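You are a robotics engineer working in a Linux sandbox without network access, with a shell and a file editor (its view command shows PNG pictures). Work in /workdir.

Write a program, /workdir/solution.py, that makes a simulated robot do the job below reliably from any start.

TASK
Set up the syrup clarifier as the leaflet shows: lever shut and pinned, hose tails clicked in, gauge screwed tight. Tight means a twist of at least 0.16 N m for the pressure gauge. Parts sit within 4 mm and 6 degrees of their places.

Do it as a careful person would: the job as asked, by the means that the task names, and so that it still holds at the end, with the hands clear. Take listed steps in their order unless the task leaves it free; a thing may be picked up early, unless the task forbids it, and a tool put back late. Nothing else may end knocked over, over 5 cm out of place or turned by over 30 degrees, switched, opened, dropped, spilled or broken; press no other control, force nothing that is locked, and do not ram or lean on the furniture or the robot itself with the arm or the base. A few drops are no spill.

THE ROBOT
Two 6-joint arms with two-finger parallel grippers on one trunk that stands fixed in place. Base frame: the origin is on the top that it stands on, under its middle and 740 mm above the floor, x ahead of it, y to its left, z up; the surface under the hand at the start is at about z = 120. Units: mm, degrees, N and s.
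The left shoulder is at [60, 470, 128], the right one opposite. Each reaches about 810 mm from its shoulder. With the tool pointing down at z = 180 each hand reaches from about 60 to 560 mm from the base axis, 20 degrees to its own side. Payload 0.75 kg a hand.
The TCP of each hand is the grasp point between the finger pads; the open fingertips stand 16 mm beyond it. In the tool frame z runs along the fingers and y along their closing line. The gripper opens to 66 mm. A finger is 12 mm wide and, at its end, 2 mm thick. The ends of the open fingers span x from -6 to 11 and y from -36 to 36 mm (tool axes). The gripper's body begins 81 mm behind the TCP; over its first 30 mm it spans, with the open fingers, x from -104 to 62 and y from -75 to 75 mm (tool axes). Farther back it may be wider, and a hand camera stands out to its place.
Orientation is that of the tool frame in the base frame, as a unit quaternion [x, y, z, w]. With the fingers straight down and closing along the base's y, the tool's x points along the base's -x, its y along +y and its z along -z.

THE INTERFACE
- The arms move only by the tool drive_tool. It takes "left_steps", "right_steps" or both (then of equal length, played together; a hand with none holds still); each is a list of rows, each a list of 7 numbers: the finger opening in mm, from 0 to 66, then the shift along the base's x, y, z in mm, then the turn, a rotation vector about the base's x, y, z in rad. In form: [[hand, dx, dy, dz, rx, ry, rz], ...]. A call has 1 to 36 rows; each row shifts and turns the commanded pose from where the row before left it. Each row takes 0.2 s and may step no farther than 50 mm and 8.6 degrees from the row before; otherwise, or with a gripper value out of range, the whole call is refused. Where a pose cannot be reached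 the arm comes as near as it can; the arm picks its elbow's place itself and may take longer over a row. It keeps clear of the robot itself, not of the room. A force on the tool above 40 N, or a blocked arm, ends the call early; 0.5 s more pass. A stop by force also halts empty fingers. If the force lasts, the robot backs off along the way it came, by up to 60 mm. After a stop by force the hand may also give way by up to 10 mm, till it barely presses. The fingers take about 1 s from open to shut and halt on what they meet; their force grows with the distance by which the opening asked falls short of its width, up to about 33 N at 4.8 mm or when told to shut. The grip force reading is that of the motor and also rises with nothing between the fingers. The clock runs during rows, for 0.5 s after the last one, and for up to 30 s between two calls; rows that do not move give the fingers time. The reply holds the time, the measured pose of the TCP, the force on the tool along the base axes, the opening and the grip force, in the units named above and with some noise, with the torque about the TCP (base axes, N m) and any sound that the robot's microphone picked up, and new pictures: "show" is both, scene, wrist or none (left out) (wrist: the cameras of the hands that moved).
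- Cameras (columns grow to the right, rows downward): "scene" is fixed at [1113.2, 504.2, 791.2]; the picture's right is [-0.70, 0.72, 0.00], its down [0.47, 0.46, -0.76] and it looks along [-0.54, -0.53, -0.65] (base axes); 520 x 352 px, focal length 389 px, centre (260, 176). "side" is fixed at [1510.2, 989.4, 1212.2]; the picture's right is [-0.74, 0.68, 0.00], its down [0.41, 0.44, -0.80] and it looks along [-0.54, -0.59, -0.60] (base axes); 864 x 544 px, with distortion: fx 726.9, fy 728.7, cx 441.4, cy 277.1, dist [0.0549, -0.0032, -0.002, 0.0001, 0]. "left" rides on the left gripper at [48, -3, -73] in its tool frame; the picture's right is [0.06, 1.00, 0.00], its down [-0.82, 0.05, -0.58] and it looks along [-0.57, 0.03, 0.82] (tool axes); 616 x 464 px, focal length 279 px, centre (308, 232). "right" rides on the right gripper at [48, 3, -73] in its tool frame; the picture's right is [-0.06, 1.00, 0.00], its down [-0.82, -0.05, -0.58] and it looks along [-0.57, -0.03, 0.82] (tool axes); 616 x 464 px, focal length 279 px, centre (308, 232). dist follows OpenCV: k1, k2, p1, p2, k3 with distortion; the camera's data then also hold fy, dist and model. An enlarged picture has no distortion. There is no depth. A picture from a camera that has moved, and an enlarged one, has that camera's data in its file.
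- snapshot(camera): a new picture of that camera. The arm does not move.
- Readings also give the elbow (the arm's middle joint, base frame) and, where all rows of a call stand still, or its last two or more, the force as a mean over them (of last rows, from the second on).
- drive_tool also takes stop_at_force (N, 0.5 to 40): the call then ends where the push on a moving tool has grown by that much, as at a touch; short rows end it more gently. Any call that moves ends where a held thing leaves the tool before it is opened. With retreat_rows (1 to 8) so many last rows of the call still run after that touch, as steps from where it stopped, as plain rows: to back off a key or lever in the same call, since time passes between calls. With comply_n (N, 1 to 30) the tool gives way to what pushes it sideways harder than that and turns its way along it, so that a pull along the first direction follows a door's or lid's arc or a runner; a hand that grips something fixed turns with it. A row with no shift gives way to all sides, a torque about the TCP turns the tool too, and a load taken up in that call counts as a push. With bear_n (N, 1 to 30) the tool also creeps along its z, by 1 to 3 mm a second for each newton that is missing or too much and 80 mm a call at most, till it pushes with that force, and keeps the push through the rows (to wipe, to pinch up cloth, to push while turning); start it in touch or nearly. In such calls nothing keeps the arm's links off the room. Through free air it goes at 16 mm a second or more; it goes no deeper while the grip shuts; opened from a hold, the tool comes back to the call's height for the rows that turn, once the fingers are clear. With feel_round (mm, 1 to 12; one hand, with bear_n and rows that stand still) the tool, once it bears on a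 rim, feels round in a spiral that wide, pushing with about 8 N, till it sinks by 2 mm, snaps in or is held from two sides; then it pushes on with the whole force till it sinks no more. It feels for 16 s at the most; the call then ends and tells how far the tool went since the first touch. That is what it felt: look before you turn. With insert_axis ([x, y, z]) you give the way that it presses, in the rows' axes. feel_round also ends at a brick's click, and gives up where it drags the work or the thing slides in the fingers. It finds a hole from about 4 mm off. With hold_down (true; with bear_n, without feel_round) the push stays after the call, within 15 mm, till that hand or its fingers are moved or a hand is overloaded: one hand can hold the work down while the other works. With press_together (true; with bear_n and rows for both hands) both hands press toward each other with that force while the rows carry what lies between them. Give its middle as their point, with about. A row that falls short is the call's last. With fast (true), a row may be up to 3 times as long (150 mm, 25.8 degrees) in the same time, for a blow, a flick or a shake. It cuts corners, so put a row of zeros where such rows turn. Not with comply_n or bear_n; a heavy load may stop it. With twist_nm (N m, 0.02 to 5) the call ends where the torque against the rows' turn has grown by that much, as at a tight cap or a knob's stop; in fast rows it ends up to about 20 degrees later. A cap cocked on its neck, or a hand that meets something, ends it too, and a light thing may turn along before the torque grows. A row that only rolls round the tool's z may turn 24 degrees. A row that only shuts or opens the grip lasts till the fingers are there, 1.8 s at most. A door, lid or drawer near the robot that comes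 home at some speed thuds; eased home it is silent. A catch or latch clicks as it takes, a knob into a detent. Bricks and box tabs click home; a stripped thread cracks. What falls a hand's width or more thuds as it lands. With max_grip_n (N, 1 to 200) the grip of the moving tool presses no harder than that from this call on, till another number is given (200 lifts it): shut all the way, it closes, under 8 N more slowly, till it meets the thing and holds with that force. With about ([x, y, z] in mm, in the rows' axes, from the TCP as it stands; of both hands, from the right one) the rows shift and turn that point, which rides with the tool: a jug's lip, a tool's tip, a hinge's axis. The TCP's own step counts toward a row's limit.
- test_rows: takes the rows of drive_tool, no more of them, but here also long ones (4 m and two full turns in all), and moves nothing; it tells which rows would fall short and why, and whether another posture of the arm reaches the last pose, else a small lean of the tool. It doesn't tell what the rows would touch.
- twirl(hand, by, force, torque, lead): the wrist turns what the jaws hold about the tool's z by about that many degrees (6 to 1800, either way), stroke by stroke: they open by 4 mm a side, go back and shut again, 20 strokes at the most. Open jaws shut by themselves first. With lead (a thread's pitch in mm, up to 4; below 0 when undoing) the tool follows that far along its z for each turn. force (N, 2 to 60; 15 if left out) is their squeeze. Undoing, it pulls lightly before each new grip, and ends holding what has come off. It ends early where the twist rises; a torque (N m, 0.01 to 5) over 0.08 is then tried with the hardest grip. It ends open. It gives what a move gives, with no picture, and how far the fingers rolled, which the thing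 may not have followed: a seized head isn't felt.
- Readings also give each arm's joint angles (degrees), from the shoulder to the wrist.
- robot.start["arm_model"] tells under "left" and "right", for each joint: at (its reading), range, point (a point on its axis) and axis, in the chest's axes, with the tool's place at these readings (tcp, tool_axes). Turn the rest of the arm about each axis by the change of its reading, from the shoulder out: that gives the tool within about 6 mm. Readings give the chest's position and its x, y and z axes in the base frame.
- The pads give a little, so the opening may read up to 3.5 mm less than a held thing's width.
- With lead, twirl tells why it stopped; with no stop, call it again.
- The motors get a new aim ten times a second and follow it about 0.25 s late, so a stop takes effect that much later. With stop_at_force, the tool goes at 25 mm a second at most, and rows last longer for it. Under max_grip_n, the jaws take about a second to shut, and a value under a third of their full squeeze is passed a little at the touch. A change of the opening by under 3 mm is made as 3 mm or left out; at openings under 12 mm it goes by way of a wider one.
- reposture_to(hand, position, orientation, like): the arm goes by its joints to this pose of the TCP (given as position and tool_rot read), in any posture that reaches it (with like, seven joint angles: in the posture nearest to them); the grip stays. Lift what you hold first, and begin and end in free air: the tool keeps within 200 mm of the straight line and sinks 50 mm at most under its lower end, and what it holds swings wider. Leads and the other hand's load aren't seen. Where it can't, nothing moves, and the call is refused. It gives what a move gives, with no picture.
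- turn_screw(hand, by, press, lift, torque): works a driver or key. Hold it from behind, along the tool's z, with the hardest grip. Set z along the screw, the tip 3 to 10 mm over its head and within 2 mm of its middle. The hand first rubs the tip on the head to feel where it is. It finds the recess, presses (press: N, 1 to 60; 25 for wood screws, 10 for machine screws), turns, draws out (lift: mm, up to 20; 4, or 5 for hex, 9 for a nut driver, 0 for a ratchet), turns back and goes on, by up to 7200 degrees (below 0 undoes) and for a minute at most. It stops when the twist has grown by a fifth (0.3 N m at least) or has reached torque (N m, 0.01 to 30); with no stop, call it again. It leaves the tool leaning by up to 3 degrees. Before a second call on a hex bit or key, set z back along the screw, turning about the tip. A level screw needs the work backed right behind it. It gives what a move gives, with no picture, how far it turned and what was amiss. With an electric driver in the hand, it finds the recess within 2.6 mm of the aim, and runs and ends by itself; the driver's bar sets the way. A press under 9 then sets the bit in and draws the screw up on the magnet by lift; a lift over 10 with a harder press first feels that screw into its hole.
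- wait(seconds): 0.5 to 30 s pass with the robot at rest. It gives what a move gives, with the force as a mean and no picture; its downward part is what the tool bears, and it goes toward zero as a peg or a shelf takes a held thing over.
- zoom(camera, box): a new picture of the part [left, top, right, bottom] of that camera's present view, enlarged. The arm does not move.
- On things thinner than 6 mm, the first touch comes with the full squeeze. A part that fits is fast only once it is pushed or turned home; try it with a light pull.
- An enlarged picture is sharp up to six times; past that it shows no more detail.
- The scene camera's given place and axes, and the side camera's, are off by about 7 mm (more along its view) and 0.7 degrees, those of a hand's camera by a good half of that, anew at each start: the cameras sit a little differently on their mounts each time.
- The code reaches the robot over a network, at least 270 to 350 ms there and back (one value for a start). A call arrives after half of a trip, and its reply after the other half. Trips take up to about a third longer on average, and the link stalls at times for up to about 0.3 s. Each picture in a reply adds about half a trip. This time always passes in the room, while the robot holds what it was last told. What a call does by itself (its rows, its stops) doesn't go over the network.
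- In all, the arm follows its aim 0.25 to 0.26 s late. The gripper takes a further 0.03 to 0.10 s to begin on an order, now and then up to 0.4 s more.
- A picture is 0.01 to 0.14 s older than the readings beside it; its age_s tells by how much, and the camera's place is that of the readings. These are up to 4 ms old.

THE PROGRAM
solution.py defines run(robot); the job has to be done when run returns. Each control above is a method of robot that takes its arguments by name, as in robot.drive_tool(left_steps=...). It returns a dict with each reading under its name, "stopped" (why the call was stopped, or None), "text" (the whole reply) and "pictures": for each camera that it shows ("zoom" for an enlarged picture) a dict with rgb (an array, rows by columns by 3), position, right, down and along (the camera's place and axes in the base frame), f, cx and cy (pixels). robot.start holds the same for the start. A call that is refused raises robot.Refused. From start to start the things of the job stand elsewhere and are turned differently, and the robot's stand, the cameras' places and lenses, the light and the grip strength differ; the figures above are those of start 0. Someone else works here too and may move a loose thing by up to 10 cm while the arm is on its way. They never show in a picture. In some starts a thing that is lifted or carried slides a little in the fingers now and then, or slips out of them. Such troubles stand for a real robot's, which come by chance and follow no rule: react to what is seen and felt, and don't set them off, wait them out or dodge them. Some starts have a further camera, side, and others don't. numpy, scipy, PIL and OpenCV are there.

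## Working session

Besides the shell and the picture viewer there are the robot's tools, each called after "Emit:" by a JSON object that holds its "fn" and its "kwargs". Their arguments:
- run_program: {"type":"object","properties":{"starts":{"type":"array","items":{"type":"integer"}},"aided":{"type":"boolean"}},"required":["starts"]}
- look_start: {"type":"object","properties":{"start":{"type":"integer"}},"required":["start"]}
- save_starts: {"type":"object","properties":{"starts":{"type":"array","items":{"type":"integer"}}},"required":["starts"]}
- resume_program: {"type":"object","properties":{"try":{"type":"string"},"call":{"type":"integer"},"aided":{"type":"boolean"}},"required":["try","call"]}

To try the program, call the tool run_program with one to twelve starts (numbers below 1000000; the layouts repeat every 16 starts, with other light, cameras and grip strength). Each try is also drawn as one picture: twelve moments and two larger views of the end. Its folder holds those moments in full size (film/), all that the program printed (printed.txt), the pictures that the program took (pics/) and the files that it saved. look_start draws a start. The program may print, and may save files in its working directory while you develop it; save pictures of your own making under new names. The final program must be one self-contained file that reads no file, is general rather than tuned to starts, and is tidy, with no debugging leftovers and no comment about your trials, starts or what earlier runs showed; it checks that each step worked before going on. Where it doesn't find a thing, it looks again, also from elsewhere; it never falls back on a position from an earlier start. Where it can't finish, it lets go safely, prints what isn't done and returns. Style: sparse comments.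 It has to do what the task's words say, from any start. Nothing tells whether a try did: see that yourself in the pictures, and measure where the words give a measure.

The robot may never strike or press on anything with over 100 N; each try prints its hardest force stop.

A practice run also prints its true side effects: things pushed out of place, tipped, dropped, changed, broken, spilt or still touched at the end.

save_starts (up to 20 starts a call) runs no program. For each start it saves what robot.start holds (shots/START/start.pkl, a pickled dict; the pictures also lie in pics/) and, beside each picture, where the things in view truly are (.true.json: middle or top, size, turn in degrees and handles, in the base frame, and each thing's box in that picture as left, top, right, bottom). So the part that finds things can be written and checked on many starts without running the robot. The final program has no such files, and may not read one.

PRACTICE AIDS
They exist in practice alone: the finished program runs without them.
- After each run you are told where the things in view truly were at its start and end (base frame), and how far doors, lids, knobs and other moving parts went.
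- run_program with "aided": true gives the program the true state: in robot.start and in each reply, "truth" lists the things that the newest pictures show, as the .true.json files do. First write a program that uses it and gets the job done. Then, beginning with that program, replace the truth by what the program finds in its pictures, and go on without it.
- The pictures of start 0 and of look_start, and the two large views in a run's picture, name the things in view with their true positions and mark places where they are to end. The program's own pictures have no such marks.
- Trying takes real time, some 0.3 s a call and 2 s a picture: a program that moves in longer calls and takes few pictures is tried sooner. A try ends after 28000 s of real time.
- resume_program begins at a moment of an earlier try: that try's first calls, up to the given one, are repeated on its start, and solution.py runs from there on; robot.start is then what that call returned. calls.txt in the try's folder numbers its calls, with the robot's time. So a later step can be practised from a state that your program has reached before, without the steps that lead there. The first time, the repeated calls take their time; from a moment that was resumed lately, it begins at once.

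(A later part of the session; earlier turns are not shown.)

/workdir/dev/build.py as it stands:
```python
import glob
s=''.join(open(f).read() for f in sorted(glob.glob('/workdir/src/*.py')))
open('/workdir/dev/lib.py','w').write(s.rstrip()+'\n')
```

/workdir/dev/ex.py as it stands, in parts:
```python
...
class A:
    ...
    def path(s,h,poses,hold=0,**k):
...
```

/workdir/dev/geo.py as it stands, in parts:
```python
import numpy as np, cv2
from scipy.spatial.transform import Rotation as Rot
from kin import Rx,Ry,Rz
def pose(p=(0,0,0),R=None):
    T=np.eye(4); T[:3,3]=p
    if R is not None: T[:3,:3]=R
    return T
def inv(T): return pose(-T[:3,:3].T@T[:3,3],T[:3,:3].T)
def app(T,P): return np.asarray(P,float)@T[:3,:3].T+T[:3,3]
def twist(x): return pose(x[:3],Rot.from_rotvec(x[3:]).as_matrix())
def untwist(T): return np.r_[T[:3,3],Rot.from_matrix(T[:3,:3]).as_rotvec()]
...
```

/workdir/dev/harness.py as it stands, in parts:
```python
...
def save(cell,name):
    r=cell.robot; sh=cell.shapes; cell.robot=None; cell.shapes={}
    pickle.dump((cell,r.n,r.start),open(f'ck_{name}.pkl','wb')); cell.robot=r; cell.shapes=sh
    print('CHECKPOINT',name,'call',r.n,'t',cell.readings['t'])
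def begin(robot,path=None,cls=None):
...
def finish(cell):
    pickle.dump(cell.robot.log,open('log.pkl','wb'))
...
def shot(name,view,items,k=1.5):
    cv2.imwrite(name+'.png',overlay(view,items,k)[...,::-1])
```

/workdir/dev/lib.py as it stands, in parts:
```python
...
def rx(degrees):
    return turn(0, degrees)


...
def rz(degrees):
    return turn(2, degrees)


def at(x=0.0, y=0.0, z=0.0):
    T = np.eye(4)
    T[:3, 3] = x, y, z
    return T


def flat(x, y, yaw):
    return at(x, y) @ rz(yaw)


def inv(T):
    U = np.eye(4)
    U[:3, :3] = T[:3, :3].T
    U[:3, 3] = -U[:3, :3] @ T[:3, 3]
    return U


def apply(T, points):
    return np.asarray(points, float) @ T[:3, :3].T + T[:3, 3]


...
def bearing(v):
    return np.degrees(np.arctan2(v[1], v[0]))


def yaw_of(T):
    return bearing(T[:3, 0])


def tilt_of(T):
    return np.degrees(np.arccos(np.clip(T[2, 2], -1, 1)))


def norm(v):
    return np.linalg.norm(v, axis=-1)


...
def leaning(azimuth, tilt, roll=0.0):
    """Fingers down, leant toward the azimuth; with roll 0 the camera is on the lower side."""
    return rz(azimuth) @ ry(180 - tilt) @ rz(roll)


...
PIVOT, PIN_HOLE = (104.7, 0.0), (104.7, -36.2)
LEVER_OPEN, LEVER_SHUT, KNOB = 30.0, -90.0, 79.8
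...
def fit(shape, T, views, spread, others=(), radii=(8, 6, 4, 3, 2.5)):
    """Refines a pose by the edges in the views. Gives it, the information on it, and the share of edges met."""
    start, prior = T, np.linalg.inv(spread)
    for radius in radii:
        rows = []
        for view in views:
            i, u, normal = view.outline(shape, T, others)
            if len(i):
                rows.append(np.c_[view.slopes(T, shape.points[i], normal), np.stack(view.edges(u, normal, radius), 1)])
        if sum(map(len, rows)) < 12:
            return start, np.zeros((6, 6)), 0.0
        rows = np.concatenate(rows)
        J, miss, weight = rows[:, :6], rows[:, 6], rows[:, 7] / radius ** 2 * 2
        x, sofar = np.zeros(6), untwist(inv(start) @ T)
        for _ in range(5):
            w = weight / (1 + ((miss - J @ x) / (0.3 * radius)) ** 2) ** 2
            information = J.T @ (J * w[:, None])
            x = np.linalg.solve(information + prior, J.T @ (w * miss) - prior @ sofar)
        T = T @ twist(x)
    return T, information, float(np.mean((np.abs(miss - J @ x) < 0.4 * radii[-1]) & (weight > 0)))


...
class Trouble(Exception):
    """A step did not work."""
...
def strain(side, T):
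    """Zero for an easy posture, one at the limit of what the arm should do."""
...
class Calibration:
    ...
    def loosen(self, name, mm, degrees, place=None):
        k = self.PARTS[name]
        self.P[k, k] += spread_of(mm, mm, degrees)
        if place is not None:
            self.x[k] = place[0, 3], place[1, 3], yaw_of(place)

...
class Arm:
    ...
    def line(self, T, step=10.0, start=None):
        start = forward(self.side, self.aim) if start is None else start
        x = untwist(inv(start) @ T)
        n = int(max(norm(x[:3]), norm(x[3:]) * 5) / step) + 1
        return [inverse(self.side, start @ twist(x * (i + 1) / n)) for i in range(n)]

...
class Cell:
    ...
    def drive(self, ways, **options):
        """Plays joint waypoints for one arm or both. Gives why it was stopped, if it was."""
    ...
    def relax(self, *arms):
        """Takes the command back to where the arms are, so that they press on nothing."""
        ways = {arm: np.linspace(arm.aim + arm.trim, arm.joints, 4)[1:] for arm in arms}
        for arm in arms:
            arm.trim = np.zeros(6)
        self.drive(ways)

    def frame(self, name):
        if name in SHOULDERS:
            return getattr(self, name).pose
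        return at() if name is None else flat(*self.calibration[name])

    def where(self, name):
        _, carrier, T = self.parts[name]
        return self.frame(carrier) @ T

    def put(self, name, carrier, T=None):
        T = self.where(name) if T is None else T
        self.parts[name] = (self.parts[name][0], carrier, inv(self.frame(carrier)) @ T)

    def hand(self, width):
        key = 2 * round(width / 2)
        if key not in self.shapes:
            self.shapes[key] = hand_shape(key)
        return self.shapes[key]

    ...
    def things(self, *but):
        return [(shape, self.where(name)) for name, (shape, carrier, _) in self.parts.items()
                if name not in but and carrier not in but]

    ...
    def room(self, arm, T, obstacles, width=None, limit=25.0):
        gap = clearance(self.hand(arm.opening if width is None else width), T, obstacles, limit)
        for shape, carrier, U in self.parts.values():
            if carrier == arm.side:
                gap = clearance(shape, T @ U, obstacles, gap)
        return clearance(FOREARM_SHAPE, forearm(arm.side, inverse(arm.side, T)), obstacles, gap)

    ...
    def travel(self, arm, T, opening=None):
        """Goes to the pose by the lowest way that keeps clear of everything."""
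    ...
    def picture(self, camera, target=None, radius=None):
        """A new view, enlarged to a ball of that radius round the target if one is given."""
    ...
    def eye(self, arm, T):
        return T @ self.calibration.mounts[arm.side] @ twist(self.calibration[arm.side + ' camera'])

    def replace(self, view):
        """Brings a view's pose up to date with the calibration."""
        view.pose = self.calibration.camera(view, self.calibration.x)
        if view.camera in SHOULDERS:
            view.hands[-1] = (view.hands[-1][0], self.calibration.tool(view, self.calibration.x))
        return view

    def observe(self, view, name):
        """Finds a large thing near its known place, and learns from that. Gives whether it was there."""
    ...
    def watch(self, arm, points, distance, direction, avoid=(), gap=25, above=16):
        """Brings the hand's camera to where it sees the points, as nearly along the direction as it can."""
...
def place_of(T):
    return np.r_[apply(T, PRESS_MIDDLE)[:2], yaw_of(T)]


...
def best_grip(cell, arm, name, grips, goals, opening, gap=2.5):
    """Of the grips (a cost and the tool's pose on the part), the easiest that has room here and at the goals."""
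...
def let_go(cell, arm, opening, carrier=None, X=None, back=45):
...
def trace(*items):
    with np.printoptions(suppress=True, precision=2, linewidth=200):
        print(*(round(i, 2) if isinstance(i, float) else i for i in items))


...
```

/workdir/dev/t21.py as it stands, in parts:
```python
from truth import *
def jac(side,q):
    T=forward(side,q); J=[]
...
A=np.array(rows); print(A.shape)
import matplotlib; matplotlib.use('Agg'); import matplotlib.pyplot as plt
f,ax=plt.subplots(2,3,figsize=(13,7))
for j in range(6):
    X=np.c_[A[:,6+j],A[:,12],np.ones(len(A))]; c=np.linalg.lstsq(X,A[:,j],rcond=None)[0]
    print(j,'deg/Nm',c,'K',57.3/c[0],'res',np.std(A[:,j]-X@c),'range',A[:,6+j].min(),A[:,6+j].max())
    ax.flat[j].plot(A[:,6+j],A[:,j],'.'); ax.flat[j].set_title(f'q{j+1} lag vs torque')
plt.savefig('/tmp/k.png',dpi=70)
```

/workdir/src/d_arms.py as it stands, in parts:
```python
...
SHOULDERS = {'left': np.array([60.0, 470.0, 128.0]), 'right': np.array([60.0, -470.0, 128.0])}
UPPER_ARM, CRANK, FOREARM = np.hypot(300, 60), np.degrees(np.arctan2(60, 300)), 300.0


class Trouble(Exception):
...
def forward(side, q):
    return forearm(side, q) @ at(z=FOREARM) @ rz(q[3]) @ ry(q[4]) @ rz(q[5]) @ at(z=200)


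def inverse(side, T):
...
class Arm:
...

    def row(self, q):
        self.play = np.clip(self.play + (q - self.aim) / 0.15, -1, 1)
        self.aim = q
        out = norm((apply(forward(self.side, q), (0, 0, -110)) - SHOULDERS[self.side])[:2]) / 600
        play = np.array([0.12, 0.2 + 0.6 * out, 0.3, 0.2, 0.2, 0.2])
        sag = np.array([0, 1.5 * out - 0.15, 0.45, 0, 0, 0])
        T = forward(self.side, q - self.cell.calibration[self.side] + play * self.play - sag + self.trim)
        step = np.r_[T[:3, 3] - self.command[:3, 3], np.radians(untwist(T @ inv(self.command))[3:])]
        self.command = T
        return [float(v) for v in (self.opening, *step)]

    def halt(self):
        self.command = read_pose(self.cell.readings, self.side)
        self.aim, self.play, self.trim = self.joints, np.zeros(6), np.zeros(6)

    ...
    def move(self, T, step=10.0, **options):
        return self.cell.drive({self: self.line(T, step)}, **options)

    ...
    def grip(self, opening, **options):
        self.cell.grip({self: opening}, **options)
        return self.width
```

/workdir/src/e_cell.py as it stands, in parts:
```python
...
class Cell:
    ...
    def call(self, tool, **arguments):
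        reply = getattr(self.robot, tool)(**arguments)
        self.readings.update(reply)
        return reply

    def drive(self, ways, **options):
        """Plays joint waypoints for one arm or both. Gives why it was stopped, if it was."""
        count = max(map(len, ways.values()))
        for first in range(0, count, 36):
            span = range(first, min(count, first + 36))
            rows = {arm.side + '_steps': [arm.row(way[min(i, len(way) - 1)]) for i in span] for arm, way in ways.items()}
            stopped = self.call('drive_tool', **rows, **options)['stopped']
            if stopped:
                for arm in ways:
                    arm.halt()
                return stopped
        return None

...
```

```bash
cd /workdir/dev; python3 - <<'EOF'
s=open('t21.py').read()
s=s.replace("import matplotlib; matplotlib.use('Agg'); import matplotlib.pyplot as plt\nf,ax=plt.subplots(2,3,figsize=(13,7))\n","ims=[]\n")
s=s.replace("    ax.flat[j].plot(A[:,6+j],A[:,j],'.'); ax.flat[j].set_title(f'q{j+1} lag vs torque')\nplt.savefig('/tmp/k.png',dpi=70)\n","    ims.append(plot(A[:,6+j],A[:,j],f'q{j+1} lag vs torque'))\nmont(ims,'/tmp/k.png',3,1)\n")
s=s.replace("from truth import *","from truth import *\nfrom plot import plot")
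open('t21.py','w').write(s)
open('plot.py','w').write('''import numpy as np, cv2
def plot(x,y,title='',w=400,h=280,line=False):
    im=np.full((h,w,3),255,np.uint8); x=np.array(x,float); y=np.array(y,float)
    u=30+(x-x.min())/(np.ptp(x)+1e-9)*(w-45); v=h-25-(y-y.min())/(np.ptp(y)+1e-9)*(h-55)
    for i,(a,b) in enumerate(zip(u,v)):
        cv2.circle(im,(int(a),int(b)),2,(200,0,0),-1)
        if line and i: cv2.line(im,(int(u[i-1]),int(v[i-1])),(int(a),int(b)),(0,0,200),1)
    cv2.putText(im,f'{title} x {x.min():.2f}..{x.max():.2f} y {y.min():.2f}..{y.max():.2f}',(3,14),0,0.42,(0,0,0),1)
    return im
''')
EOF
python3 t21.py; cat mont.py
```

```text
(334, 19)
0 deg/Nm [ 0.6  -0.24  0.18] K 95.59031304108105 res 0.3992776586602627 range -5.82255737481258 2.4900337779212225
1 deg/Nm [ 0.24 -0.81 -0.04] K 240.79245438433153 res 0.7155286098764545 range -6.9855074482062225 25.115201912281332
2 deg/Nm [ 0.25 -0.6   0.11] K 227.36502673963454 res 0.6154609826844409 range -4.704403416422481 16.169994997399584
3 deg/Nm [ 0.62  0.42 -0.47] K 92.70023899001256 res 0.5600486748213295 range -1.241836689493406 4.201728988956742
4 deg/Nm [ 0.01  0.12 -0.26] K 5301.872438539079 res 0.4830119608670032 range -2.836220394912067 2.745315508901998
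5 deg/Nm [ 5.33 -0.2   0.26] K 10.742684949645774 res 0.5964877442789408 range -0.5226928344225228 0.7343540767436044
import sys
from PIL import Image
def mont(files,out,cols=2,scale=1.0):
    ims=[Image.open(f).convert('RGB') if isinstance(f,str) else Image.fromarray(f) for f in files]
    ims=[i.resize((int(i.width*scale),int(i.height*scale)),Image.LANCZOS) for i in ims] if scale!=1 else ims
    w=max(i.width for i in ims);h=max(i.height for i in ims)
    W=Image.new('RGB',(w*cols,h*((len(ims)+cols-1)//cols)))
    for k,i in enumerate(ims): W.paste(i,((k%cols)*w,(k//cols)*h))
    W.save(out)
if __name__=='__main__':
    mont(sys.argv[4:],sys.argv[1],int(sys.argv[2]),float(sys.argv[3]))
```

View /tmp/k.png

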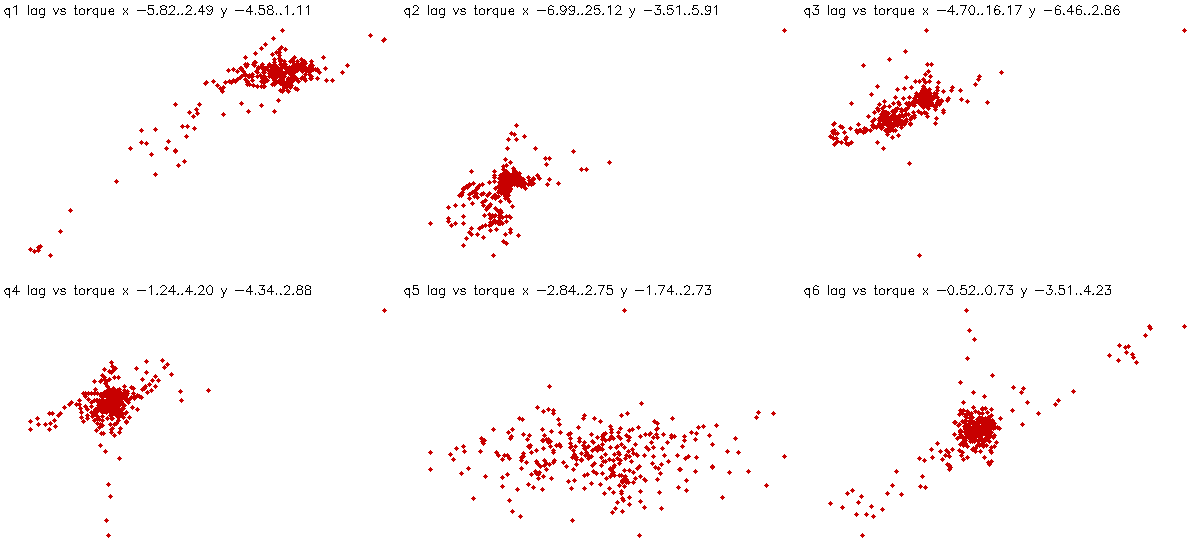

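```bash
cd /workdir; python3 - <<'EOF'
s=open('src/d_arms.py').read()
s=s.replace('''UPPER_ARM, CRANK, FOREARM = np.hypot(300, 60), np.degrees(np.arctan2(60, 300)), 300.0
''','''UPPER_ARM, CRANK, FOREARM = np.hypot(300, 60), np.degrees(np.arctan2(60, 300)), 300.0
STIFFNESS = np.array([60, 255, 227, 12, 37, 10.5])
''')
s=s.replace('''    def halt(self):''','''    def lead(self, force, point=(0, 0, 10)):
        """How far the command has to lie beyond the joints for that point of the tool to push with this force."""
        here = apply(forward(self.side, self.aim), point)
        torque = [(apply(forward(self.side, self.aim + e), point) - here) @ force for e in np.eye(6) * 0.01]
        return np.degrees(np.array(torque) / np.radians(0.01) / 1000 / STIFFNESS)

    def halt(self):''')
open('src/d_arms.py','w').write(s)
EOF
cat > src/j_lever.py <<'EOF'
# ---------------------------------------------------------------- the lever


def lever_at(cell, angle):
    return cell.frame('press') @ at(*PIVOT) @ rz(angle)


def shut_lever(cell):
    arm = cell.left
    grips = [(abs(cant) / 30 + abs(tilt) / 150, at(KNOB, 0, 150) @ leaning(0, tilt) @ rx(cant) @ rz(roll) @ at(z=-8))
             for tilt in range(-45, 46, 15) for cant in (0, -12, 12, -24, 24) for roll in (0, 180)]
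    angle = yaw_of(cell.parts['lever'][2])
    G = best_grip(cell, arm, 'lever', grips, [lever_at(cell, a) for a in np.linspace(angle, LEVER_SHUT - 4, 6)], 36)
    cell.travel(arm, cell.where('lever') @ G @ at(z=-45), 44)
    cell.observe(cell.picture('left'), 'press')
    arm.move(cell.where('lever') @ G, 7)
    arm.grip(0)
    knob = apply(inv(G), (KNOB, 0, 150))
    force = 0
    for _ in range(14):
        target = max(angle - 16, LEVER_SHUT - 3)
        arm.trim = arm.lead(-force * lever_at(cell, (angle + target) / 2)[:3, 1], knob)
        stopped = cell.drive({arm: [inverse(arm.side, lever_at(cell, a) @ G) for a in np.linspace(angle, target, 5)[1:]]})
        last, angle = angle, bearing(apply(inv(lever_at(cell, 0)) @ arm.pose, knob))
        trace('lever', target, angle, force, arm.width, arm.force, apply(inv(lever_at(cell, angle)) @ arm.pose, knob), arm.aim - arm.joints, arm.trim, cell.readings['text'][-80:])
        if force >= 30 and last - angle < 1:
            break
        force = float(np.clip(force + min(6, angle - target), 0, 30))
    cell.relax(arm)
    let_go(cell, arm, 40)
    cell.put('lever', 'press', lever_at(cell, LEVER_SHUT))
EOF
python3 dev/build.py
cat > solution.py <<'EOF'
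import sys; sys.path.insert(0,'/workdir/dev')
from harness import *
def run(robot):
    c=begin(robot,'/workdir/runs/015_start9/ck_plates.pkl')
    try:
        shut_lever(c)
        P=c.frame('press')
        c.watch(c.left,apply(P,[(104,-36,139),(104,-80,172),(104,0,139)]),200,(0.3,0,-1))
        v=c.picture('left'); c.observe(v,'press'); shot('end',v,c.things())
        save(c,'lever')
    finally: finish(c)
EOF
```

```text
(no output)
```

Emit:
{"fn": "resume_program", "kwargs": {"try": "015_start9", "call": 225}}

```text
start 9: the program crashed; ended at 582 s after 6 calls; force stops 2, the hardest at 41 N; side effects: fp lever is still touched; picture: runs/016_start9/film.png
truly, at the start (base frame, mm): syrup clarifier middle [534.0, -22.0, 71.0], turned -3.0 degrees; filter pad middle [535.0, -172.0, 80.0], turned 90.0 degrees; hollow frame middle [536.0, -339.0, 80.0], turned 90.0 degrees; filter pad middle [535.0, -205.0, 80.0], turned 90.0 degrees; ribbed plate middle [536.0, -373.0, 80.0], turned 90.0 degrees; filter pad middle [535.0, -239.0, 80.0], turned 90.0 degrees; hollow frame middle [536.0, -306.0, 80.0], turned 90.0 degrees; filter pad middle [536.0, -272.0, 80.0], turned 90.0 degrees; end plate middle [537.0, -406.0, 80.0], turned 90.0 degrees; drip pan middle [500.0, 199.0, 31.0], turned -123.0 degrees; lock pin middle [646.0, 310.0, 21.0], turned -103.0 degrees; hose tail middle [568.0, 343.0, 53.0], turned 90.0 degrees; hose tail middle [518.0, 343.0, 53.0], turned 90.0 degrees; pressure gauge middle [458.0, 343.0, 65.0], turned 90.0 degrees; lamp battery middle [320.0, -720.0, 141.0], turned 94.0 degrees; lamp battery middle [320.0, -800.0, 141.0], turned 97.0 degrees
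truly, at the end (base frame, mm): syrup clarifier middle [481.0, 17.0, 71.0], turned 109.0 degrees; filter pad middle [455.0, 58.0, 91.0], turned 111.0 degrees; hollow frame middle [459.0, 46.0, 91.0], turned 110.0 degrees; filter pad middle [460.0, 35.0, 91.0], turned 110.0 degrees; ribbed plate middle [467.0, 17.0, 91.0], turned 110.0 degrees; filter pad middle [469.0, 11.0, 91.0], turned 109.0 degrees; hollow frame middle [473.0, 1.0, 91.0], turned 109.0 degrees; filter pad middle [475.0, -9.0, 91.0], turned 109.0 degrees; end plate middle [539.0, -406.0, 80.0], turned 91.0 degrees; drip pan middle [453.0, 241.0, 31.0], turned -144.0 degrees; lock pin middle [646.0, 310.0, 21.0], turned -103.0 degrees; hose tail middle [568.0, 343.0, 53.0], turned 90.0 degrees; hose tail middle [518.0, 343.0, 53.0], turned 90.0 degrees; pressure gauge middle [458.0, 343.0, 65.0], turned 90.0 degrees; cam lever middle [429.0, 105.0, 103.0], turned to 0.1 degrees (shut 0.0, open 120.0); clarifier leaflet middle [235.0, -72.0, 133.0], turned 86.0 degrees
truly, parts that move: cam lever turns from 0 (shut) to 120 (open) degrees: 0 at the start, 0 to 0.1 on the way, 0.1 at the end
grip lever 0.39 0.8 24.0
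observe press left False 0.66 [-0.77 -0.43  0.09 -0.23 -0.13 -0.06]
lever 14.0 29.65 0 30.4 [ -1.1 -10.7   1.5] [ 75.93  -0.   150.71] [ 2.   -0.2   0.83  1.43 -0.05  4.79] [0. 0. 0. 0. 0. 0.] .0, 0.0], [0.0, 1.0, 0.0], [0.0, 0.0, 1.0]]
stops so far: 2, the hardest at 41 N
Traceback (most recent call last):
  File "solution.py", line 6, in run
    shut_lever(c)
    ~~~~~~~~~~^^^
  File "/workdir/dev/lib.py", line 1221, in shut_lever
    stopped = cell.drive({arm: [inverse(arm.side, lever_at(cell, a) @ G) for a in np.linspace(angle, target, 5)[1:]]})
  File "/workdir/dev/lib.py", line 711, in drive
    stopped = self.call('drive_tool', **rows, **options)['stopped']
              ~~~~~~~~~^^^^^^^^^^^^^^^^^^^^^^^^^^^^^^^^^
  File "/workdir/dev/lib.py", line 701, in call
    reply = getattr(self.robot, tool)(**arguments)
  File "/workdir/dev/harness.py", line 11, in g
    r=f(**k); s.n+=1
Refused: row 1 steps farther than a row can; nothing moved
```

```bash
cd /workdir; tail -22 runs/015_start9/calls.txt | cut -c1-150; echo; tail -22 runs/016_start9/calls.txt | cut -c1-150; head -3 runs/015_start9/calls.txt | cut -c1-200; wc -l runs/01[3-6]_start9/calls.txt
```

```text
205 523.2 s drive_tool
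206 527.0 s drive_tool
207 530.5 s drive_tool
208 532.2 s drive_tool
209 534.0 s drive_tool
210 538.8 s drive_tool
211 539.2 s snapshot
212 542.0 s drive_tool
213 543.0 s drive_tool
214 544.1 s drive_tool
215 545.6 s drive_tool
216 548.9 s drive_tool
217 554.0 s drive_tool
218 554.4 s snapshot
219 557.5 s drive_tool
220 560.6 s drive_tool
221 561.6 s drive_tool
222 562.7 s drive_tool
223 564.8 s drive_tool
224 566.9 s drive_tool
225 572.4 s drive_tool
226 572.8 s zoom

209 533.3 s drive_tool
210 538.1 s drive_tool
211 538.5 s snapshot
212 541.3 s drive_tool
213 542.4 s drive_tool
214 543.4 s drive_tool
215 544.9 s drive_tool
216 548.2 s drive_tool
217 553.3 s drive_tool
218 553.7 s snapshot
219 556.8 s drive_tool
220 559.9 s drive_tool
221 561.0 s drive_tool
222 562.0 s drive_tool
223 563.5 s drive_tool
224 565.6 s drive_tool
225 571.1 s drive_tool
226 575.2 s drive_tool
227 575.6 s snapshot
228 578.5 s drive_tool
229 580.2 s drive_tool
230 581.9 s drive_tool
1 4.1 s drive_tool
2 5.2 s reposture_to
3 5.6 s snapshot
  114 runs/013_start9/calls.txt
  128 runs/014_start9/calls.txt
  226 runs/015_start9/calls.txt
  230 runs/016_start9/calls.txt
  698 total
```

View /workdir/runs/016_start9/film.png

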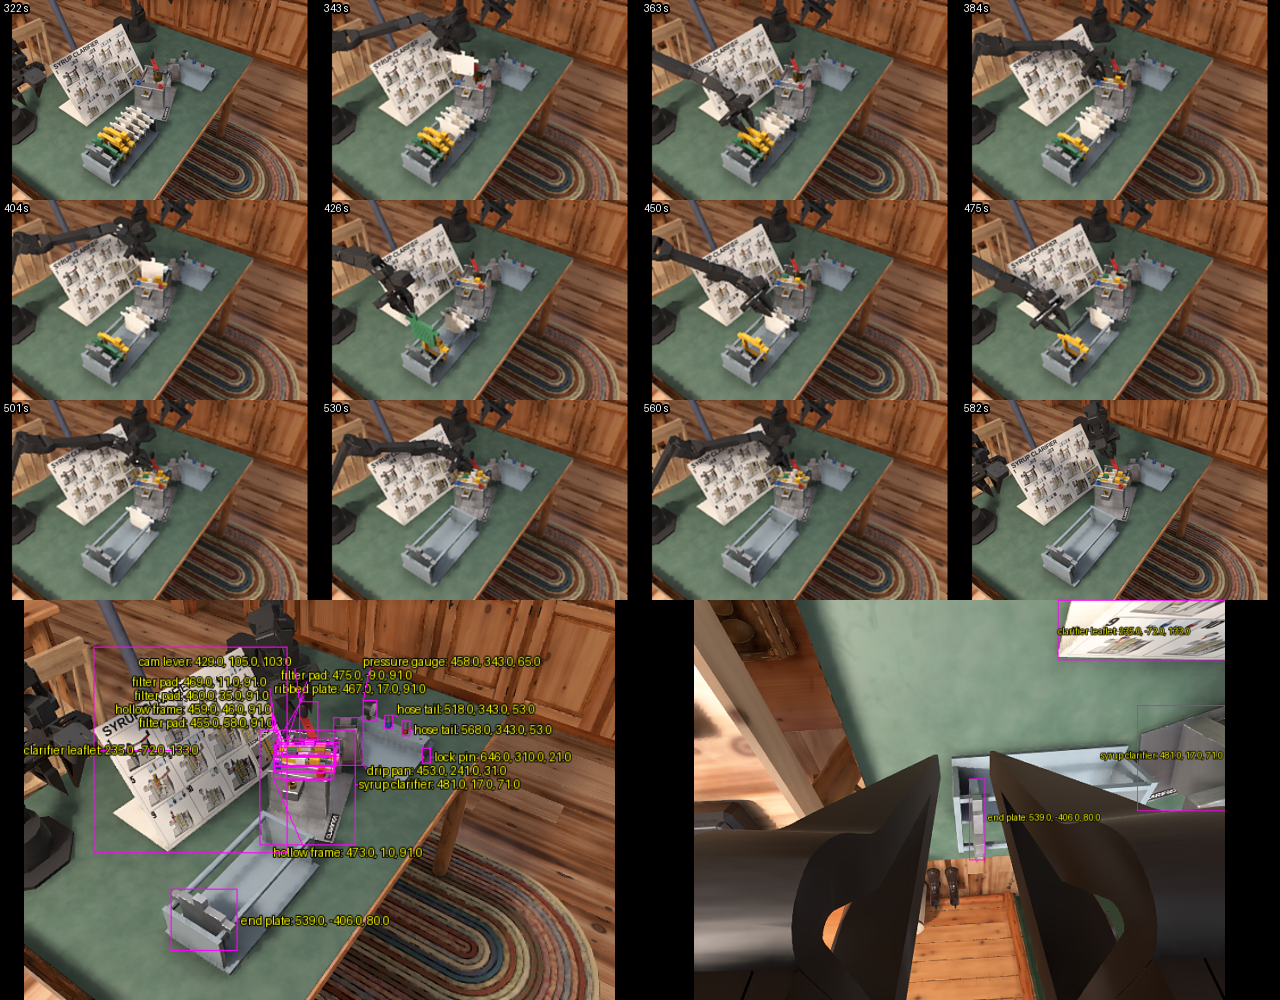

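```bash
cd /workdir; python3 - <<'EOF'
s=open('src/e_cell.py').read()
old=s[s.index("        count = max(map(len, ways.values()))"):s.index("            if stopped:\n                for arm in ways:")]
new='''        rows = []
        for i in range(max(map(len, ways.values()))):
            steps = np.array([arm.step(way[min(i, len(way) - 1)]) for arm, way in ways.items()])
            parts = int(max(norm(steps[:, :3]).max() / 45, norm(steps[:, 3:]).max() / 0.14)) + 1
            rows += [steps / parts] * parts
        for first in range(0, len(rows), 36):
            steps = {arm.side + '_steps': [[arm.opening, *row[k].tolist()] for row in rows[first:first + 36]] for k, arm in enumerate(ways)}
            stopped = self.call('drive_tool', **steps, **options)['stopped']
'''
s=s.replace(old,new); open('src/e_cell.py','w').write(s)
s=open('src/d_arms.py').read()
s=s.replace("    def row(self, q):","    def step(self, q):").replace("        return [float(v) for v in (self.opening, *step)]","        return step")
open('src/d_arms.py','w').write(s)
EOF
python3 dev/build.py
sed -i 's#015_start9/ck_plates#013_start9/ck_press#' solution.py
```

```text
(no output)
```

Emit:
{"fn": "resume_program", "kwargs": {"try": "013_start9", "call": 114}}

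```text
start 9: the program ran to its end; ended at 369 s after 23 calls; force stops 0; side effects: none; picture: runs/017_start9/film.png
truly, at the start (base frame, mm): syrup clarifier middle [534.0, -22.0, 71.0], turned -3.0 degrees; filter pad middle [535.0, -172.0, 80.0], turned 90.0 degrees; hollow frame middle [536.0, -339.0, 80.0], turned 90.0 degrees; filter pad middle [535.0, -205.0, 80.0], turned 90.0 degrees; ribbed plate middle [536.0, -373.0, 80.0], turned 90.0 degrees; filter pad middle [535.0, -239.0, 80.0], turned 90.0 degrees; hollow frame middle [536.0, -306.0, 80.0], turned 90.0 degrees; filter pad middle [536.0, -272.0, 80.0], turned 90.0 degrees; end plate middle [537.0, -406.0, 80.0], turned 90.0 degrees; drip pan middle [500.0, 199.0, 31.0], turned -123.0 degrees; lock pin middle [646.0, 310.0, 21.0], turned -103.0 degrees; hose tail middle [568.0, 343.0, 53.0], turned 90.0 degrees; hose tail middle [518.0, 343.0, 53.0], turned 90.0 degrees; pressure gauge middle [458.0, 343.0, 65.0], turned 90.0 degrees; lamp battery middle [320.0, -720.0, 141.0], turned 94.0 degrees; lamp battery middle [320.0, -800.0, 141.0], turned 97.0 degrees
truly, at the end (base frame, mm): syrup clarifier middle [539.0, -61.0, 71.0], turned 77.0 degrees; filter pad middle [546.0, -228.0, 80.0], turned 84.0 degrees; hollow frame middle [530.0, -393.0, 80.0], turned 84.0 degrees; filter pad middle [543.0, -261.0, 80.0], turned 84.0 degrees; ribbed plate middle [527.0, -425.0, 80.0], turned 84.0 degrees; filter pad middle [540.0, -293.0, 80.0], turned 84.0 degrees; hollow frame middle [533.0, -360.0, 80.0], turned 84.0 degrees; filter pad middle [537.0, -325.0, 80.0], turned 84.0 degrees; end plate middle [524.0, -456.0, 80.0], turned 84.0 degrees; drip pan middle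 [453.0, 241.0, 31.0], turned -144.0 degrees; lock pin middle [646.0, 310.0, 21.0], turned -103.0 degrees; hose tail middle [568.0, 343.0, 53.0], turned 90.0 degrees; hose tail middle [518.0, 343.0, 53.0], turned 90.0 degrees; pressure gauge middle [458.0, 343.0, 65.0], turned 90.0 degrees; cam lever middle [542.0, 41.0, 103.0], turned to 0.0 degrees (shut 0.0, open 120.0); lamp battery middle [320.0, -720.0, 141.0], turned 94.0 degrees
truly, parts that move: cam lever turns from 0 (shut) to 120 (open) degrees: 0 at the start, 0 to 0.1 on the way, 0 at the end
1, 0.0, 1.0]]
lever -53.29 -52.37 4.43 29.1 [-17.7  13.    6.9] [ 92.5  -0.  154.2] [-0.92  0.73 -0.43 -1.33  0.04  0.05] [ 0.41  0.02 -0.27  1.02 -1.24  0.  ] 2, 128.1]
chest axes: [[1.0, 0.0, 0.0002], [0.0, 1.0, 0.0], [-0.0002, 0.0, 1.0]]
lever -68.37 -64.99 5.35 29.1 [-13.7  16.3   6.2] [100.54  -0.   154.19] [-1.94  0.88 -0.78 -0.79  0.77  1.09] [-0.22  0.03 -0.33 -0.29 -1.57  0.  ] 2, 128.1]
chest axes: [[1.0, 0.0, 0.0001], [0.0, 1.0, 0.0], [-0.0001, 0.0, 1.0]]
lever -80.99 -74.6 8.74 29.6 [-13.3  21.3   4.3] [108.68   0.   154.57] [-3.12  0.96 -1.16  0.4   1.8   0.69] [-1.35  0.04 -0.48 -2.54 -2.39  0.  ] 2, 128.1]
chest axes: [[1.0, 0.0, 0.0001], [0.0, 1.0, 0.0], [-0.0001, 0.0, 1.0]]
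lever -90.6 -85.75 14.74 30.4 [-7.6 24.5 -1.9] [110.33  -0.   155.29] [-3.75 -0.01 -0.15  3.2   2.67  0.51] [-3.54  0.06 -0.68 -6.67 -3.62  0.  ] 0.1, 0.2, 128.1]
chest axes: [[1.0, 0.0, 0.0], [0.0, 1.0, 0.0], [0.0, 0.0, 1.0]]
   call 128 drive_tool {} stopped in row 3 (left hand): the arm was blocked; the commanded pose is now the measured one
lever -93.0 -88.84 19.59 31.3 [ 2.5 -3.4  3.5] [106.1    0.   156.69] [0. 0. 0. 0. 0. 0.] [0. 0. 0. 0. 0. 0.] w 3 (left hand): the arm was blocked; the commanded pose is now the measured one
   call 129 drive_tool {} stopped in row 6 (left hand): the arm was blocked; the commanded pose is now the measured one
lever -93.0 -90.75 23.75 30.8 [ 3.2 -3.4  2.3] [ 97.22   0.   159.  ] [0. 0. 0. 0. 0. 0.] [0. 0. 0. 0. 0. 0.] w 6 (left hand): the arm was blocked; the commanded pose is now the measured one
   call 130 drive_tool {} stopped in row 5 (left hand): the arm was blocked; the commanded pose is now the measured one
lever -93.0 -102.07 26.01 30.8 [ 4.2 -8.4 -1.2] [ 80.72   0.   161.64] [0. 0. 0. 0. 0. 0.] [0. 0. 0. 0. 0. 0.] w 5 (left hand): the arm was blocked; the commanded pose is now the measured one
lever -93.0 -105.85 16.94 30.4 [10.4  7.1 -2.8] [ 72.    -0.   165.33] [-0.62  0.67 -0.44  7.73  1.96 -1.91] [ -6.14   0.09  -0.53 -10.38  -2.73   0.  ] axes: [[1.0, 0.0, -0.0001], [0.0, 1.0, 0.0], [0.0001, 0.0, 1.0]]
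stops so far: 3
lever -93.0 -104.09 4.09 28.7 [ 14.4 -13.5  -1.6] [ 72.21  -0.   162.21] [ 0.91  0.59  0.38  2.13  1.39 -4.43] [-1.54  0.01 -0.13 -2.73 -0.76  0.  ] axes: [[1.0, 0.0, -0.0001], [0.0, 1.0, 0.0], [0.0001, 0.0, 1.0]]
stops so far: 3
observe press left False 0.12 [ 0.96 -0.35 -0.11  0.01  0.02  0.01]
observe press left True 0.14 [-18.39   3.01   0.7   -0.11  -0.2   -1.65]
CHECKPOINT lever call 137 t 368.5
```

```bash
cd /workdir; grep -v "^chest\|^stops" runs/017_start9/printed.txt | cut -c1-175 | head -12; for r in 002_start3 003_start3 004_start3 005_start0 006_start0; do echo $r; ls runs/$r runs/$r/pics | grep png | tr '\n' ' '; echo; done; ls /tmp/*.png | head -60 | tr '\n' ' '
```

```text
grip lever 0.38 0.8 24.0
observe press left False 0.83 [-2.11 -0.77 -0.2  -0.32 -0.18  0.03]
lever 14.0 28.28 0 30.3 [-3.3 -5.9  4.8] [ 78.64   0.   152.3 ] [ 1.82  0.19  0.56  1.53 -0.49  2.4 ] [0. 0. 0. 0. 0. 0.] 0.1, 0.2, 128.1]
lever 12.28 10.9 6.0 30.3 [ -2.8 -12.4   0.9] [ 76.58  -0.   154.55] [ 1.12 -0.29  0.35 -3.27 -0.22  1.15] [ 2.65 -0.    0.02  5.32  0.24  0.  ] 0.1, 0.2, 128.1]
lever -5.1 -3.36 4.63 29.8 [-4.7 -6.6  3.3] [ 76.07  -0.   154.47] [ 1.32  0.17 -0.01 -2.31  0.01  0.82] [ 1.87  0.01 -0.07  4.05 -0.26  0.  ] 0.1, 0.2, 128.1]
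lever -19.36 -22.27 6.37 29.9 [-5.6 -4.4 -0.1] [ 80.7  -0.  155.1] [ 0.85  0.11  0.   -3.61  0.15  0.68] [ 2.16  0.02 -0.22  4.81 -0.85  0.  ] 0.1, 0.2, 128.1]
lever -38.27 -37.29 3.45 28.9 [-14.    8.8   8.3] [ 83.73  -0.   154.35] [ 0.1   0.62 -0.19 -1.28 -0.57  0.43] [ 0.75  0.01 -0.18  1.78 -0.78  0.  ] 2, 128.1]
lever -53.29 -52.37 4.43 29.1 [-17.7  13.    6.9] [ 92.5  -0.  154.2] [-0.92  0.73 -0.43 -1.33  0.04  0.05] [ 0.41  0.02 -0.27  1.02 -1.24  0.  ] 2, 128.1]
lever -68.37 -64.99 5.35 29.1 [-13.7  16.3   6.2] [100.54  -0.   154.19] [-1.94  0.88 -0.78 -0.79  0.77  1.09] [-0.22  0.03 -0.33 -0.29 -1.57  0.  ] 2, 128.1]
lever -80.99 -74.6 8.74 29.6 [-13.3  21.3   4.3] [108.68   0.   154.57] [-3.12  0.96 -1.16  0.4   1.8   0.69] [-1.35  0.04 -0.48 -2.54 -2.39  0.  ] 2, 128.1]
lever -90.6 -85.75 14.74 30.4 [-7.6 24.5 -1.9] [110.33  -0.   155.29] [-3.75 -0.01 -0.15  3.2   2.67  0.51] [-3.54  0.06 -0.68 -6.67 -3.62  0.  ] 0.1, 0.2, 128.1]
   call 128 drive_tool {} stopped in row 3 (left hand): the arm was blocked; the commanded pose is now the measured one
002_start3
film.png 000_left.png 000_right.png 000_scene.png 000_side.png 001_zoom.png 002_zoom.png 
003_start3
film.png 000_left.png 000_right.png 000_scene.png 000_side.png 005_left.png 007_left.png 008_scene.png 
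004_start3
film.png 000_left.png 000_right.png 000_scene.png 000_side.png 001_zoom.png 002_zoom.png 003_zoom.png 004_zoom.png 005_zoom.png 006_zoom.png 007_zoom.png 008_zoom.png 009_zoom.png 010_zoom.png 
005_start0
film.png 000_left.png 000_right.png 000_scene.png 000_side.png 004_left.png 005_side.png 
006_start0
film.png 000_left.png 000_right.png 000_scene.png 000_side.png 004_zoom.png 005_zoom.png 007_left.png 009_left.png 011_zoom.png 012_zoom.png 013_zoom.png 014_zoom.png 015_zoom.png 016_zoom.png 
/tmp/k.png 
```

```bash
cd /workdir; python3 dev/mont.py /tmp/a.png 3 0.7 runs/004_start3/pics/00[5-9]_zoom.png runs/004_start3/pics/010_zoom.png
```

```text
(no output)
```

View /tmp/a.png

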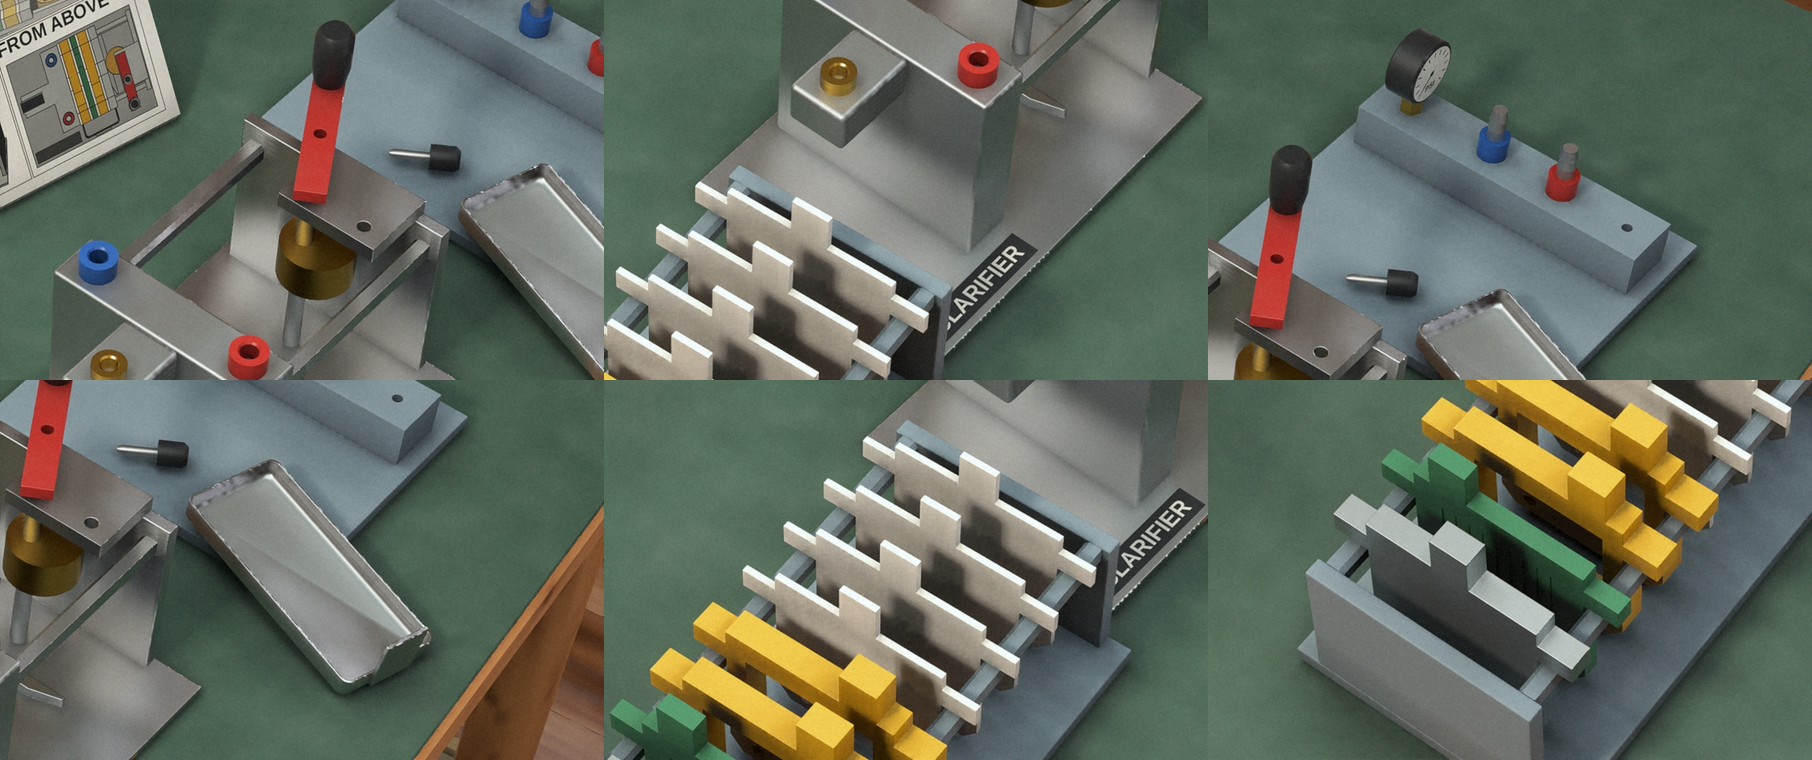

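```bash
cd /workdir; cat > src/j_lever.py <<'EOF'
# ---------------------------------------------------------------- the lever

BRACES = [((112, 58, 103), 90, 7.4), ((122, 58, 103), 90, 7.4), ((138.5, 54, 111), 0, 7.5), ((-16, 30, 125), 0, 32)]


def lever_at(cell, angle):
    return cell.frame('press') @ at(*PIVOT) @ rz(angle)


def choose_brace(cell, hands):
    """A hold on the press for the right hand, near the cam and clear of the left hand's poses."""
    arm, P = cell.right, cell.frame('press')
    obstacles, options = cell.things(), []
    for k, (point, closing, thick) in enumerate(BRACES):
        for tilt, cant, roll in itertools.product(range(-60, 61, 10), (0, -12, 12, -24, 24), (0, 180)):
            G = at(*point) @ leaning(closing + 90, tilt) @ rx(cant) @ rz(roll) @ at(z=-4)
            effort = max(strain(arm.side, P @ G @ at(z=z)) for z in (0, -40))
            if effort < 0.9:
                options.append((effort + abs(cant) / 40 + k * k / 6, G, thick))
    for cost, G, thick in sorted(options, key=lambda o: o[0]):
        if min(cell.room(arm, P @ G @ at(z=z), obstacles, thick + 16) for z in (0, -20)) > 2 and cell.room(arm, P @ G, hands, thick) > 12:
            trace('brace', cost, G[:3, 3], 180 - tilt_of(G))
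            return G, thick
    raise Trouble('the right hand finds no hold on the press')


def shut_lever(cell):
    arm, helper = cell.left, cell.right
    grips = [(abs(cant) / 30 + abs(tilt) / 150, at(KNOB, 0, 156) @ leaning(0, tilt) @ rx(cant) @ rz(roll) @ at(z=-8))
             for tilt in range(-45, 46, 15) for cant in (0, -12, 12, -24, 24) for roll in (0, 180)]
    angle = yaw_of(cell.parts['lever'][2])
    arc = [lever_at(cell, a) for a in np.linspace(angle, LEVER_SHUT - 4, 6)]
    G = best_grip(cell, arm, 'lever', grips, arc, 36)
    B, thick = choose_brace(cell, [(cell.hand(36), X @ G) for X in arc])
    cell.travel(helper, cell.frame('press') @ B @ at(z=-40), thick + 16)
    cell.observe(cell.picture('right'), 'press')
    helper.move(cell.frame('press') @ B, 7)
    helper.grip(0)
    cell.travel(arm, cell.where('lever') @ G @ at(z=-45), 44)
    arm.move(cell.where('lever') @ G, 7)
    arm.grip(0)
    knob = apply(inv(G), (KNOB, 0, 156))
    force, held = 0, helper.joints
    for k in range(20):
        target = max(angle - 10, LEVER_SHUT - 3)
        push = -force * lever_at(cell, (angle + target) / 2)[:3, 1]
        arm.trim, helper.trim = arm.lead(push + (0, 0, -8), knob), helper.lead(-0.7 * push + (0, 0, -10))
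        stopped = cell.drive({arm: [inverse(arm.side, lever_at(cell, a) @ G) for a in np.linspace(angle, target, 5)[1:]], helper: [held]})
        cell.put('lever', 'press', lever_at(cell, bearing(apply(inv(lever_at(cell, 0)) @ arm.pose, knob))))
        cell.calibration.loosen('press', 2, 1)
        view = cell.picture('right')
        cell.observe(view, 'press')
        shot(f'l{k:02}', view, cell.things(), 1)
        last, angle = angle, bearing(apply(inv(lever_at(cell, 0)) @ arm.pose, knob))
        trace('lever', target, angle, force, 'F', arm.force @ lever_at(cell, angle)[:3, :3], helper.force @ lever_at(cell, angle)[:3, :3], apply(inv(lever_at(cell, angle)) @ arm.pose, knob), place_of(cell.frame('press')), cell.readings['truth'] and [t.get('now') for t in cell.readings['truth'] if 'lever' in t['name']])
        if force >= 20 and last - angle < 1 or angle < LEVER_SHUT + 1:
            break
        force = float(np.clip(force + min(3, 0.5 * (angle - target)), 0, 30))
    cell.relax(arm, helper)
    let_go(cell, arm, 40)
    let_go(cell, helper, thick + 16)
    cell.put('lever', 'press', lever_at(cell, angle))
EOF
python3 dev/build.py
```

```text
(no output)
```

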